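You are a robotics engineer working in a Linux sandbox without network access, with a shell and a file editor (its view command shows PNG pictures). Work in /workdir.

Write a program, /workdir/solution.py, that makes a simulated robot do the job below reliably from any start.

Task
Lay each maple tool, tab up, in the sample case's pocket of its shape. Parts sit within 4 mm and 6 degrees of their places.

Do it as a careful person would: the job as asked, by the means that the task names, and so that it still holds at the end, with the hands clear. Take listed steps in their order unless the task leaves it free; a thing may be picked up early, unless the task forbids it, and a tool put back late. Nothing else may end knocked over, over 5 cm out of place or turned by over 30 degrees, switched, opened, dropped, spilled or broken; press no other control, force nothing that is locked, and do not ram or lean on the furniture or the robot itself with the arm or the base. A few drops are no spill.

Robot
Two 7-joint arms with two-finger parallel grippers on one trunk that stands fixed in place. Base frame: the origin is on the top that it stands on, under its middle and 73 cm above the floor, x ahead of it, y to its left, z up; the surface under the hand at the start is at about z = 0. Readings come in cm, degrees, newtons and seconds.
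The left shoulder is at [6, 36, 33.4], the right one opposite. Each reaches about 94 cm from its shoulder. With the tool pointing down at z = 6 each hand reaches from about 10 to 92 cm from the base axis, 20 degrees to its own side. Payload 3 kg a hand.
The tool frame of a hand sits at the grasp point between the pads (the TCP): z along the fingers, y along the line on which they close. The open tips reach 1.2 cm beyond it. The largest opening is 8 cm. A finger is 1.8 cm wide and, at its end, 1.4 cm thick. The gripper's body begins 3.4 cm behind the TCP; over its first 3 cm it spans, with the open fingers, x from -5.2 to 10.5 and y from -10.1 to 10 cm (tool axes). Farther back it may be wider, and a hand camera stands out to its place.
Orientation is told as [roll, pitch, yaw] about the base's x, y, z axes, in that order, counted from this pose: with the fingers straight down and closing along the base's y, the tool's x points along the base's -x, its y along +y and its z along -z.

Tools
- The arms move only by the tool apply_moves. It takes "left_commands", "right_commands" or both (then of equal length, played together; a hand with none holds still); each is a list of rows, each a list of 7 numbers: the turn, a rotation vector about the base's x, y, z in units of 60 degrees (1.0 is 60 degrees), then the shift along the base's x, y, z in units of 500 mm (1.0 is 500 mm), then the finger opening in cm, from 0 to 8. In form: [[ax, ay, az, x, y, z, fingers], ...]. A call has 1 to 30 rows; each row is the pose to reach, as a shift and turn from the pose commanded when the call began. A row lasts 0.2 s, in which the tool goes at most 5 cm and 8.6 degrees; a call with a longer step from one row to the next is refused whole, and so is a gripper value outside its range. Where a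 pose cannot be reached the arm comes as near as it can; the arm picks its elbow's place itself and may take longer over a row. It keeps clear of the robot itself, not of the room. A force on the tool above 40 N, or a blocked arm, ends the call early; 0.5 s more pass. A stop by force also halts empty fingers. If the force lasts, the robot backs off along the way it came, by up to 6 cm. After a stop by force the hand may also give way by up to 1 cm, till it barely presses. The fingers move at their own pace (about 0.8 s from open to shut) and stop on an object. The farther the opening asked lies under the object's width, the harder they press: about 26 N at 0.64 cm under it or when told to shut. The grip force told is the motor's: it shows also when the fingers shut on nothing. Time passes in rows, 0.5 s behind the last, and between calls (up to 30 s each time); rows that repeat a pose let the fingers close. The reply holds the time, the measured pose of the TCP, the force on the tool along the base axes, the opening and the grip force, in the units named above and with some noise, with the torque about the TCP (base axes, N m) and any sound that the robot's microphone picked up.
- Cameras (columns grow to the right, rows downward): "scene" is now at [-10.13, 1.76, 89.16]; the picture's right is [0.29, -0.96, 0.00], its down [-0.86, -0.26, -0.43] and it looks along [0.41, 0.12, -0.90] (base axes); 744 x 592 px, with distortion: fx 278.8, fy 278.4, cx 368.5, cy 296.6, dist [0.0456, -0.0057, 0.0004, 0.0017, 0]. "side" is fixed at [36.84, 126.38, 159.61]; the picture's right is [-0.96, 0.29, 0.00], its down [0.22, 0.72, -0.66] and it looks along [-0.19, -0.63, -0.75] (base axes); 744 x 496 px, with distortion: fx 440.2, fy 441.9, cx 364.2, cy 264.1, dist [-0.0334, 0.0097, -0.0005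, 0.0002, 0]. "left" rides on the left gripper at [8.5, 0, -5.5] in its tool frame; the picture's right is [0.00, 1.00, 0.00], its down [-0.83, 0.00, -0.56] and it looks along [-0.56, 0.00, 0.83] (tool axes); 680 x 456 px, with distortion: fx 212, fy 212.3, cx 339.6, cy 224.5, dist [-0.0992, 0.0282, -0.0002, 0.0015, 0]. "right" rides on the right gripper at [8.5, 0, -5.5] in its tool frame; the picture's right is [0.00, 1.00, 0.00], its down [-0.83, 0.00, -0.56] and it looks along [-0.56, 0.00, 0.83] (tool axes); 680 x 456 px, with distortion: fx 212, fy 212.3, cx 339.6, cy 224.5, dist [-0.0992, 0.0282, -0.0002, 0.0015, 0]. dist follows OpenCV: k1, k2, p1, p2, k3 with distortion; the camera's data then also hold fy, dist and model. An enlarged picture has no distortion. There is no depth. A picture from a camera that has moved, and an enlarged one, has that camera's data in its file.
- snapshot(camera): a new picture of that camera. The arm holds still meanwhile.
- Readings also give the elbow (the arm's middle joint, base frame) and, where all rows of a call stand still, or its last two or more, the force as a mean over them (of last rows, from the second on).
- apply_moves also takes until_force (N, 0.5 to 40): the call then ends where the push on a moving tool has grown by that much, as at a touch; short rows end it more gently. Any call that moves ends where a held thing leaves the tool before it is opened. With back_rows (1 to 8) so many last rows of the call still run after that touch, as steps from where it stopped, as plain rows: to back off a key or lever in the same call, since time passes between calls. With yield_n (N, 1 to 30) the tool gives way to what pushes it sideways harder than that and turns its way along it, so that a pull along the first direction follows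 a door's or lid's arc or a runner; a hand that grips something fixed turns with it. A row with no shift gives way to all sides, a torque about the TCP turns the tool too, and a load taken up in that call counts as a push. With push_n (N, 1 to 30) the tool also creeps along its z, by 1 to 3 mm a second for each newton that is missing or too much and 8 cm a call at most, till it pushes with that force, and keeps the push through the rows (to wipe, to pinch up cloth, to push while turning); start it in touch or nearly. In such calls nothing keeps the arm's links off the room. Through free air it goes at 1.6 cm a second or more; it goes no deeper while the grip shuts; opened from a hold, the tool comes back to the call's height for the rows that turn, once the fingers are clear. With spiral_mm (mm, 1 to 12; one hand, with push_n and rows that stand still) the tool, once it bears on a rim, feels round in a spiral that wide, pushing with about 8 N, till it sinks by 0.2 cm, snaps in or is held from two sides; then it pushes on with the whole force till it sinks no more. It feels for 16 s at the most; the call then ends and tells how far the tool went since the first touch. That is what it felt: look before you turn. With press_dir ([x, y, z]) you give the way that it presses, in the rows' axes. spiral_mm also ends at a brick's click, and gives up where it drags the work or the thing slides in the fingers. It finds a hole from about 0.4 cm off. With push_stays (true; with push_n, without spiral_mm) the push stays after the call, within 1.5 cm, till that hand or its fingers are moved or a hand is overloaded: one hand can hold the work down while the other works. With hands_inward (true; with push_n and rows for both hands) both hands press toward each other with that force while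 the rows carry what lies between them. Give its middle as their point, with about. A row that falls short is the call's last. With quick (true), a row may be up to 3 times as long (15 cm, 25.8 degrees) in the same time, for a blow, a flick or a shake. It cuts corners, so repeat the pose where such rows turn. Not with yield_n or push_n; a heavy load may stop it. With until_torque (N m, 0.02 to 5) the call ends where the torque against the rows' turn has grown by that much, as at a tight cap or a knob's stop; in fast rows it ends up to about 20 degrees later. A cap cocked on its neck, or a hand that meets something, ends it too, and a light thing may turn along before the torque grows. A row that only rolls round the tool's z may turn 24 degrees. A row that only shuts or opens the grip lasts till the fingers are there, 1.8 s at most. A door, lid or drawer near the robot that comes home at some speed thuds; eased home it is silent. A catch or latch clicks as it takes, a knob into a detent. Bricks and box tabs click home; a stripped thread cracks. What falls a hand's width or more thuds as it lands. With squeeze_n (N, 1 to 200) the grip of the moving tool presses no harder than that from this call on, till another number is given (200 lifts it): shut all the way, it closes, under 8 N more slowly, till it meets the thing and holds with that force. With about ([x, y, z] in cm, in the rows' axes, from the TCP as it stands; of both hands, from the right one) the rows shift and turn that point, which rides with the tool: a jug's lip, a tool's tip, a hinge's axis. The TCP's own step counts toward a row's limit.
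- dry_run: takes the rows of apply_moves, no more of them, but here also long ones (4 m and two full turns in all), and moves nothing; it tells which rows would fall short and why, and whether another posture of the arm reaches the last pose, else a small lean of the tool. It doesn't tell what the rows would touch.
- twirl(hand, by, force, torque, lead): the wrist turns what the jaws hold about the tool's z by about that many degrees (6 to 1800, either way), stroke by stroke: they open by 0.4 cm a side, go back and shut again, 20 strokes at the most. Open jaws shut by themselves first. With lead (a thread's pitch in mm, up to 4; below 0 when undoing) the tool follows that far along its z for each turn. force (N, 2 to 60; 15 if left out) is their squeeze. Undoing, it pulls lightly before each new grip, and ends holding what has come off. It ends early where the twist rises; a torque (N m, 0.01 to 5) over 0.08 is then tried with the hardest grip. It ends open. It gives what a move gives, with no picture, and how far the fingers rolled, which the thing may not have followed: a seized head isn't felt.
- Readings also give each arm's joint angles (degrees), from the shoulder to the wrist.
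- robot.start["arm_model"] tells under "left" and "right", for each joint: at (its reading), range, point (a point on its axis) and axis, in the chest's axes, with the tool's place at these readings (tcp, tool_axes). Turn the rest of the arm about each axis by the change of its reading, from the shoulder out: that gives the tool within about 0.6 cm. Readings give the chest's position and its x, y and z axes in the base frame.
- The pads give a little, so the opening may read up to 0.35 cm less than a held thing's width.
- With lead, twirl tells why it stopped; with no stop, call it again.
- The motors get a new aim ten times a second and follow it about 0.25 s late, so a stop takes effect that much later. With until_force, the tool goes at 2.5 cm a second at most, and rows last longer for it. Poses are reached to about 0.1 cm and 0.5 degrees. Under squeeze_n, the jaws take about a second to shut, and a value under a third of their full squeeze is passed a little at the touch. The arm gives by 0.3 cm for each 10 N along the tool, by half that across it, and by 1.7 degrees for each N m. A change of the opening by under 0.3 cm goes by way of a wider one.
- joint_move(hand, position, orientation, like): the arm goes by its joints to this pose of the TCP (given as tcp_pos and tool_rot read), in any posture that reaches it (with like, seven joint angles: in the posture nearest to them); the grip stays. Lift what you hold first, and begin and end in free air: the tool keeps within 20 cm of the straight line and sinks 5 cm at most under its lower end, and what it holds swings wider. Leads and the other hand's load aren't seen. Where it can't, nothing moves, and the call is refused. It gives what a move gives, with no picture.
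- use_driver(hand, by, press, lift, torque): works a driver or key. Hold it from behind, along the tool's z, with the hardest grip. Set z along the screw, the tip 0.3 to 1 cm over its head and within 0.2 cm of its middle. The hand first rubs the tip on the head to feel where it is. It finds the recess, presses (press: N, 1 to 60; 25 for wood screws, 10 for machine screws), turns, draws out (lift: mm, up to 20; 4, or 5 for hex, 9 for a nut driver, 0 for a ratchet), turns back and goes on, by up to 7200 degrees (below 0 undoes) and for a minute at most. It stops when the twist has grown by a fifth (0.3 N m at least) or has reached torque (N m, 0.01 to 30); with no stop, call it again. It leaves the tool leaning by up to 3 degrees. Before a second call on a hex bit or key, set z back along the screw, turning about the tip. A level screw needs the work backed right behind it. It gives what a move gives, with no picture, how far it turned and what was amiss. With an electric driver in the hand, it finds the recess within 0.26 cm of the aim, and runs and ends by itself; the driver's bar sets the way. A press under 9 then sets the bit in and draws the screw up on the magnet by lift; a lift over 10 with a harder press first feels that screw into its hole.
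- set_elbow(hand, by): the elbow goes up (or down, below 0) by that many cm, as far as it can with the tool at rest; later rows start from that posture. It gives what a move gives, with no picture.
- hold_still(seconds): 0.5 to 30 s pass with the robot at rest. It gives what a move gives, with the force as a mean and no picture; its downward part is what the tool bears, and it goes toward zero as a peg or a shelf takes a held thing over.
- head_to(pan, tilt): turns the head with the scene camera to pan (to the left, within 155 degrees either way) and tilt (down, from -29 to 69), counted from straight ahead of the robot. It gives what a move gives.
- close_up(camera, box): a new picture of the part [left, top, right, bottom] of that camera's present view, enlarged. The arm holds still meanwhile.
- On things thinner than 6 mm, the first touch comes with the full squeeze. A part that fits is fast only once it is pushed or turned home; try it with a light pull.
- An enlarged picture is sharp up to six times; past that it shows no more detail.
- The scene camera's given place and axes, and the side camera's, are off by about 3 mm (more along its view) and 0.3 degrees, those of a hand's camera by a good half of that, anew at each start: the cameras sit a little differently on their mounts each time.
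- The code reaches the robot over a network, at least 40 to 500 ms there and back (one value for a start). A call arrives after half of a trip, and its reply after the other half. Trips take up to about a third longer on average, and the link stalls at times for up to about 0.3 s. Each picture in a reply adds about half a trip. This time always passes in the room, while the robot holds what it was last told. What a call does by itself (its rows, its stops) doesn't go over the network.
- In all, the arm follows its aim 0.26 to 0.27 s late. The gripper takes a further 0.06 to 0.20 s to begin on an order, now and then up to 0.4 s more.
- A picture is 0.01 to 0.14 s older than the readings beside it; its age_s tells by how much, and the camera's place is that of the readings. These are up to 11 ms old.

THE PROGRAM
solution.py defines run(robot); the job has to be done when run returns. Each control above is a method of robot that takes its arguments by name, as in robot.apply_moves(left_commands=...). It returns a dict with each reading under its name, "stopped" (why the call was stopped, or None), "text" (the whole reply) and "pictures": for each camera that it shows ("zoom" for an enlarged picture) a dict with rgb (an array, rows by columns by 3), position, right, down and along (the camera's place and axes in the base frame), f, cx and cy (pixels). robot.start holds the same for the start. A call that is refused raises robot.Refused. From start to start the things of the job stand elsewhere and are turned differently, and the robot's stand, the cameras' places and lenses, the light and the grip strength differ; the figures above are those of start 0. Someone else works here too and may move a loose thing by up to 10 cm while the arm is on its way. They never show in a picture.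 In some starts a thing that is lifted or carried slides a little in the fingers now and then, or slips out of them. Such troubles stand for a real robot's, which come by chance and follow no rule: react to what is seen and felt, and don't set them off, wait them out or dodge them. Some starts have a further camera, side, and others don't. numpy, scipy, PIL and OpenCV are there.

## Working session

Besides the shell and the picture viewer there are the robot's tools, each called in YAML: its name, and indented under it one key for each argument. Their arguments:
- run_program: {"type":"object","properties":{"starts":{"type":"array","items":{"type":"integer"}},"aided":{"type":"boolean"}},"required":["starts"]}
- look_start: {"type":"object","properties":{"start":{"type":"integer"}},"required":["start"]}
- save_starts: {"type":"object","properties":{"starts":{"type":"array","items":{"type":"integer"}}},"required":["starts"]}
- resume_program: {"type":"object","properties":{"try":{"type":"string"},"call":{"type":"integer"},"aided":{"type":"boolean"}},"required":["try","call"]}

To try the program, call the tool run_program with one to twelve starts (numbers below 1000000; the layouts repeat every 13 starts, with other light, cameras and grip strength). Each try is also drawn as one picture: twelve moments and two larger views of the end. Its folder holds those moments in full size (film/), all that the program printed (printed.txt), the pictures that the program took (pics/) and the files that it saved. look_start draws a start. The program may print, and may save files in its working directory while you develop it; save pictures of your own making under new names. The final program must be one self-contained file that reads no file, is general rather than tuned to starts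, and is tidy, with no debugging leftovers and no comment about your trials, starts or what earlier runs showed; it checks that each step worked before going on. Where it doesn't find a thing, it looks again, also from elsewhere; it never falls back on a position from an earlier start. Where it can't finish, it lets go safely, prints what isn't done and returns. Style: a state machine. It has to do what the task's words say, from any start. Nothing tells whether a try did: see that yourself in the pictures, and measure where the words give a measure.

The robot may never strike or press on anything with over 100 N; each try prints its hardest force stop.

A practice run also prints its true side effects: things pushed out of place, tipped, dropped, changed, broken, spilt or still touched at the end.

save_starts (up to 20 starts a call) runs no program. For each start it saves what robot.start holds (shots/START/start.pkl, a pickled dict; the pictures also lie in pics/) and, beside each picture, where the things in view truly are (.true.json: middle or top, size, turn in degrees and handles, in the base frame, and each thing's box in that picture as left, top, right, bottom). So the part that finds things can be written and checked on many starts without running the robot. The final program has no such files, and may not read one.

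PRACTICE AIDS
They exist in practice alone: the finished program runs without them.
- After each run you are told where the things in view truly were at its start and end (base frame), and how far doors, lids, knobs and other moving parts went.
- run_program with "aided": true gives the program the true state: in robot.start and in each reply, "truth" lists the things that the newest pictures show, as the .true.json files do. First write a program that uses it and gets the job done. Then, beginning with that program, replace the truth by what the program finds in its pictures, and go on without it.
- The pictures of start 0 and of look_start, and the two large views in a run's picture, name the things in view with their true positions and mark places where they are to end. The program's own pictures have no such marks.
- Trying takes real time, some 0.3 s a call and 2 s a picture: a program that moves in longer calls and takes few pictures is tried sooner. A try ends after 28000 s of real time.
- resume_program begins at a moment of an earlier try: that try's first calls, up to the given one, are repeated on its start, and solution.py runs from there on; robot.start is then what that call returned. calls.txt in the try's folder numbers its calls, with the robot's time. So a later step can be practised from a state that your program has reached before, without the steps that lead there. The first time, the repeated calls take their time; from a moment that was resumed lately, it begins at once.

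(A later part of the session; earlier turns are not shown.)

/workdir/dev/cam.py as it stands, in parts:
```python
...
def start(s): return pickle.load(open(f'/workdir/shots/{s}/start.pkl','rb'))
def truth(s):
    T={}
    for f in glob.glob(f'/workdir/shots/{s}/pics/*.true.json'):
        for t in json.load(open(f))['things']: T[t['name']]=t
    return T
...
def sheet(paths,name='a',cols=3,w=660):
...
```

View /workdir/v/b.png

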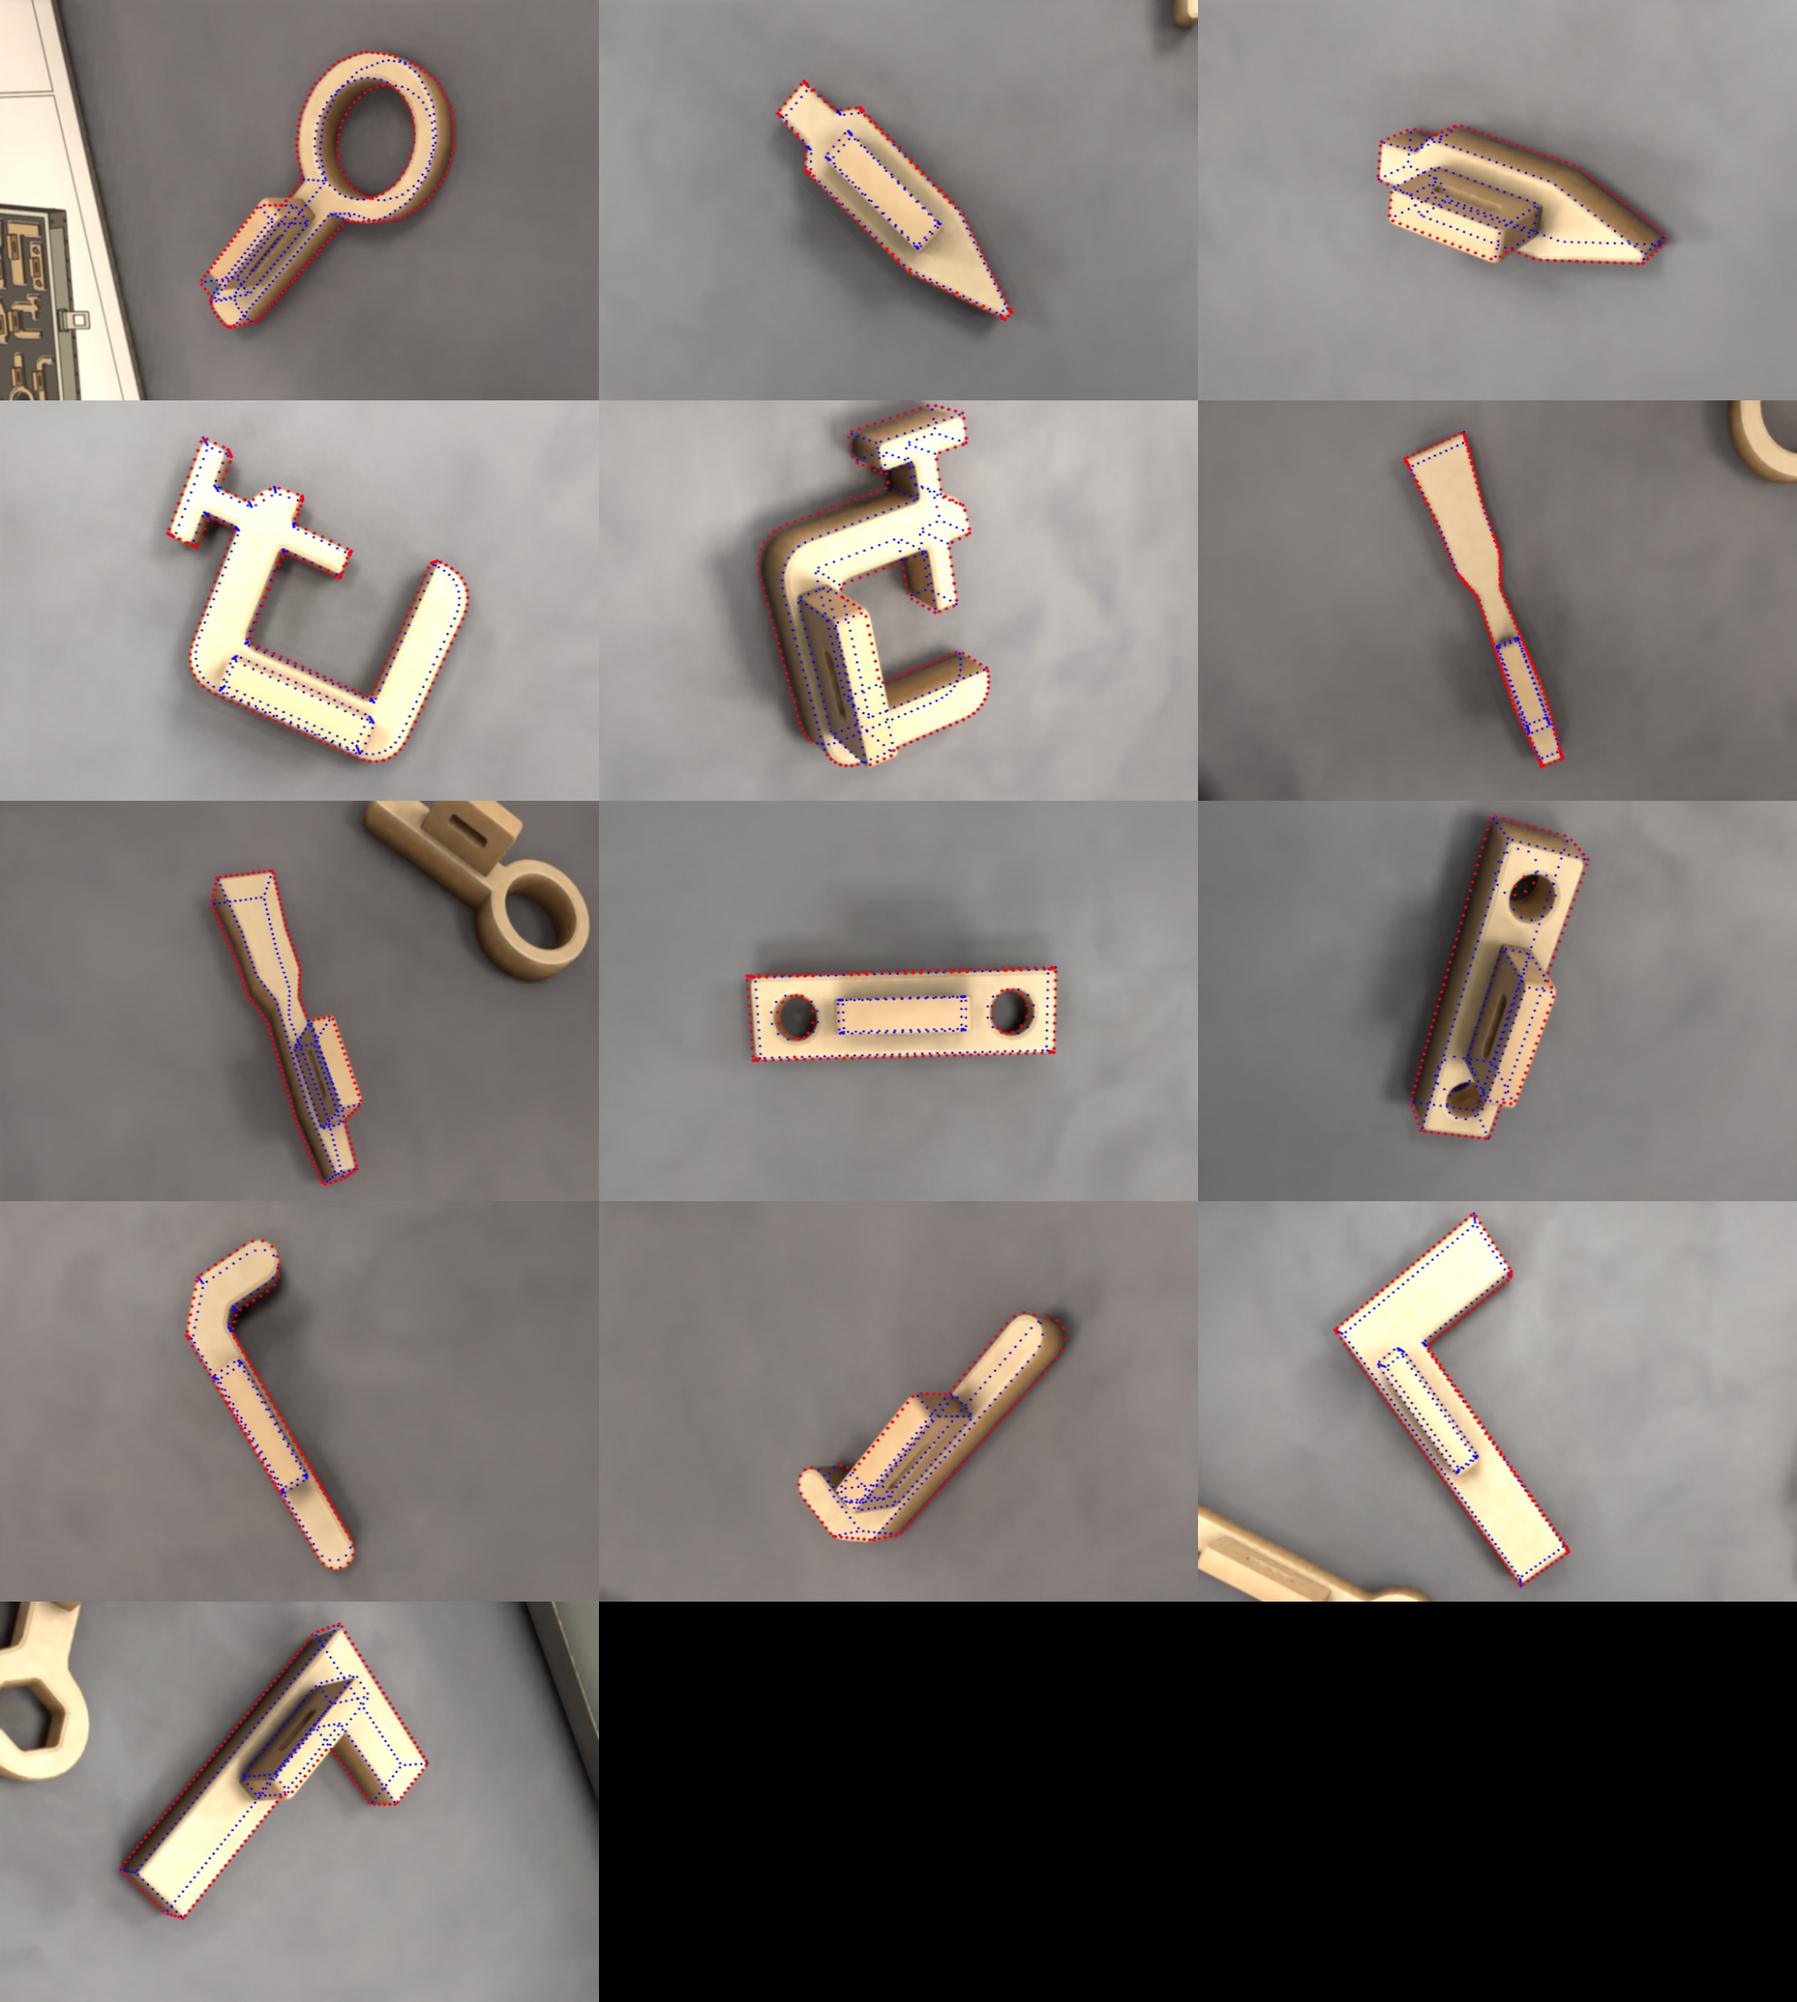

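```bash
cd /workdir; python3 - <<'EOF'
import sys; sys.path.insert(0,'dev')
from cam import *
import json,glob
for s in range(13):
    T=truth(s); st=start(s)
    print(s,len([n for n in T if n.startswith('maple')]),T['sample case']['centre'],[(n,t.get('centre'),t.get('size'),t.get('yaw')) for n,t in T.items() if not n.startswith(('maple','sample'))],list(st['pictures']),st['head pan, tilt'])
print([k for k in st]); print(st['text'][:1500])
EOF
cat runs/005_start7/printed.txt | head -30; ls runs/007_start4/pics | tail
```

```text
0 13 [32.5, 20.0, 3.2] [] ['scene', 'right', 'left', 'side'] [16.7, 64.5]
1 13 [32.5, -10.0, 3.2] [('leaflet', [64.4, -53.7, 13.3], [42.0, 19.3, 26.5], -93.0)] ['scene', 'right', 'left', 'side'] [-18.4, 65.6]
2 13 [32.5, 20.0, 3.2] [('leaflet', [64.3, -22.1, 13.3], [42.0, 19.3, 26.5], -89.0)] ['scene', 'right', 'left', 'side'] [16.6, 63.7]
3 13 [32.5, 10.0, 3.2] [] ['scene', 'right', 'left', 'side'] [8.8, 67.7]
4 13 [32.5, 0.0, 3.2] [] ['scene', 'right', 'left', 'side'] [0.3, 62.6]
5 13 [27.5, -5.0, 3.2] [] ['scene', 'right', 'left', 'side'] [-12.3, 63.6]
6 13 [32.5, -20.0, 3.2] [('leaflet', [65.1, -58.6, 13.3], [42.0, 19.3, 26.5], -90.0)] ['scene', 'right', 'left', 'side'] [-24.2, 60.7]
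7 13 [32.5, 20.0, 3.2] [('leaflet', [66.6, -24.8, 13.3], [42.0, 19.3, 26.5], -91.0)] ['scene', 'right', 'left', 'side'] [22.0, 62.9]
8 13 [32.5, 0.0, 3.2] [] ['scene', 'right', 'left', 'side'] [-4.7, 62.8]
9 13 [32.5, 0.0, 3.2] [] ['scene', 'right', 'left', 'side'] [4.1, 64.3]
10 13 [32.5, 20.0, 3.2] [('leaflet', [65.8, -13.0, 13.3], [42.0, 19.3, 26.5], -89.0)] ['scene', 'right', 'left', 'side'] [19.2, 67.5]
11 13 [32.5, 0.0, 3.2] [] ['scene', 'right', 'left', 'side'] [-1.6, 64.9]
12 13 [32.5, -10.0, 3.2] [('leaflet', [61.1, -48.1, 13.3], [42.0, 19.3, 26.5], -83.0)] ['scene', 'right', 'left', 'side'] [-9.2, 65.2]
['stopped', 'text', 't', 'left_tcp_pos', 'left_tool_rot', 'left_force', 'left_ft_torque', 'left_gripper_width', 'left_finger_force', 'left_joint angles', 'left_elbow', 'right_tcp_pos', 'right_tool_rot', 'right_force', 'right_ft_torque', 'right_gripper_width', 'right_finger_force', 'right_joint angles', 'right_elbow', 'chest position', 'chest axes', 'head pan, tilt', 'pictures', 'arm_model']
t: 0.0
left_tcp_pos: [59.1, 34.19, 30.57]
left_tool_rot: [0.0, 0.0, 0.0]
left_force: [1.4, -0.4, -0.2]
left_ft_torque: [0.01, -0.02, 0.0]
left_gripper_width: 8.0
left_finger_force: 0.1
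left_joint angles: [2.4, -1.2, -0.4, 124.0, 0.0, 57.2, 2.0]
left_elbow: [13.87, 35.79, 65.0]
right_tcp_pos: [67.68, -14.89, 29.23]
right_tool_rot: [0.0, 0.0, 0.0]
right_force: [-0.7, 0.1, -0.4]
right_ft_torque: [0.01, -0.03, 0.02]
right_gripper_width: 8.04
right_finger_force: 0.1
right_joint angles: [14.1, 20.0, 5.5, 97.5, -2.1, 62.6, 20.2]
right_elbow: [23.93, -31.16, 60.5]
chest position: [0.01, -0.0, 33.39]
chest axes: [[1.0, 0.0, 0.0], [0.0, 1.0, 0.0], [0.0, 0.0, 1.0]]
head pan, tilt: [-9.2, 65.2]
left -> [38. 60. 30.] got [37.85, 60.06, 29.98] [0.0, 0.0, 0.1] [-24.3, -24.4, -12.4, 148.3, -6.1, 55.8, -32.2] None [0.6, 0.2, 0.1] 3.3
right -> [ 30. -15.  35.] got [29.84, -14.98, 35.04] [0.0, 0.0, 0.0] [36.6, -43.7, 4.2, 154.8, 3.2, 68.8, 38.5] None [-0.4, -1.1, -0.6] 6.1
right -> [ 30. -10.  35.] got [30.2, -10.02, 34.93] [0.2, 50.0, 0.1] [38.9, -8.1, -6.8, 127.5, 24.3, 104.1, 28.9] None [-0.3, -0.3, 0.6] 8.6
right -> [ 30.2  -10.02  34.93] got [30.17, -10.07, 34.94] [49.8, -0.2, 89.9] [42.3, -8.4, -10.1, 127.8, 24.0, 103.7, -60.7] None [0.4, 0.2, 0.2] 12.6
right -> [ 30.17 -10.07  34.94] got [30.19, -10.02, 34.94] [0.1, -49.9, 179.9] [46.1, -8.3, -13.6, 127.5, 23.6, 103.8, -150.2] None [0.0, 0.3, 0.2] 16.6
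right -> [ 30.19 -10.02  34.94] got [30.15, -10.02, 34.91] [0.6, 50.1, 1.4] [39.3, -7.9, -7.0, 127.3, 24.0, 104.4, 28.2] None [-0.4, 0.1, 0.6] 23.2
right -> [ 25. -22.  25.] got [24.73, -22.08, 25.04] [0.9, 60.0, 0.4] [32.5, -10.2, -12.7, 148.3, 16.8, 99.0, 14.9] None [0.0, 0.3, 0.5] 25.3
right -> [ 25. -22.  25.] got [25.22, -22.01, 25.01] [-0.6, 60.2, -40.3] [24.5, -22.8, -20.9, 161.2, 32.5, 87.6, 32.4] None [-0.6, 0.0, 0.6] 27.7
right -> [25. -2. 25.] got [24.98, -1.8, 24.88] [-0.1, 59.7, 0.0] [44.6, 6.7, -2.3, 129.0, 35.8, 94.9, 28.0] None [-0.3, 0.3, 0.2] 30.3
right -> [25. -2. 25.] got [25.14, -2.07, 25.06] [1.2, 85.1, 1.2] [39.6, 21.3, -2.0, 120.4, 42.5, 115.3, 24.2] None [-0.3, 0.3, 0.9] 32.3
244_zoom.json
244_zoom.png
247_zoom.json
247_zoom.png
250_zoom.json
250_zoom.png
255_scene.json
255_scene.png
257_scene.json
257_scene.png
```

```bash
cd /workdir/dev; python3 -c "
from cam import *
ims=[]
for s in range(13):
    p=start(s)['pictures']
    if 'side' in p: ims.append(p['side']['rgb']); print(s)
sheet(ims[:6],'a',3,660)
"
```

```text
0
1
2
3
4
5
6
7
8
9
10
11
12
```

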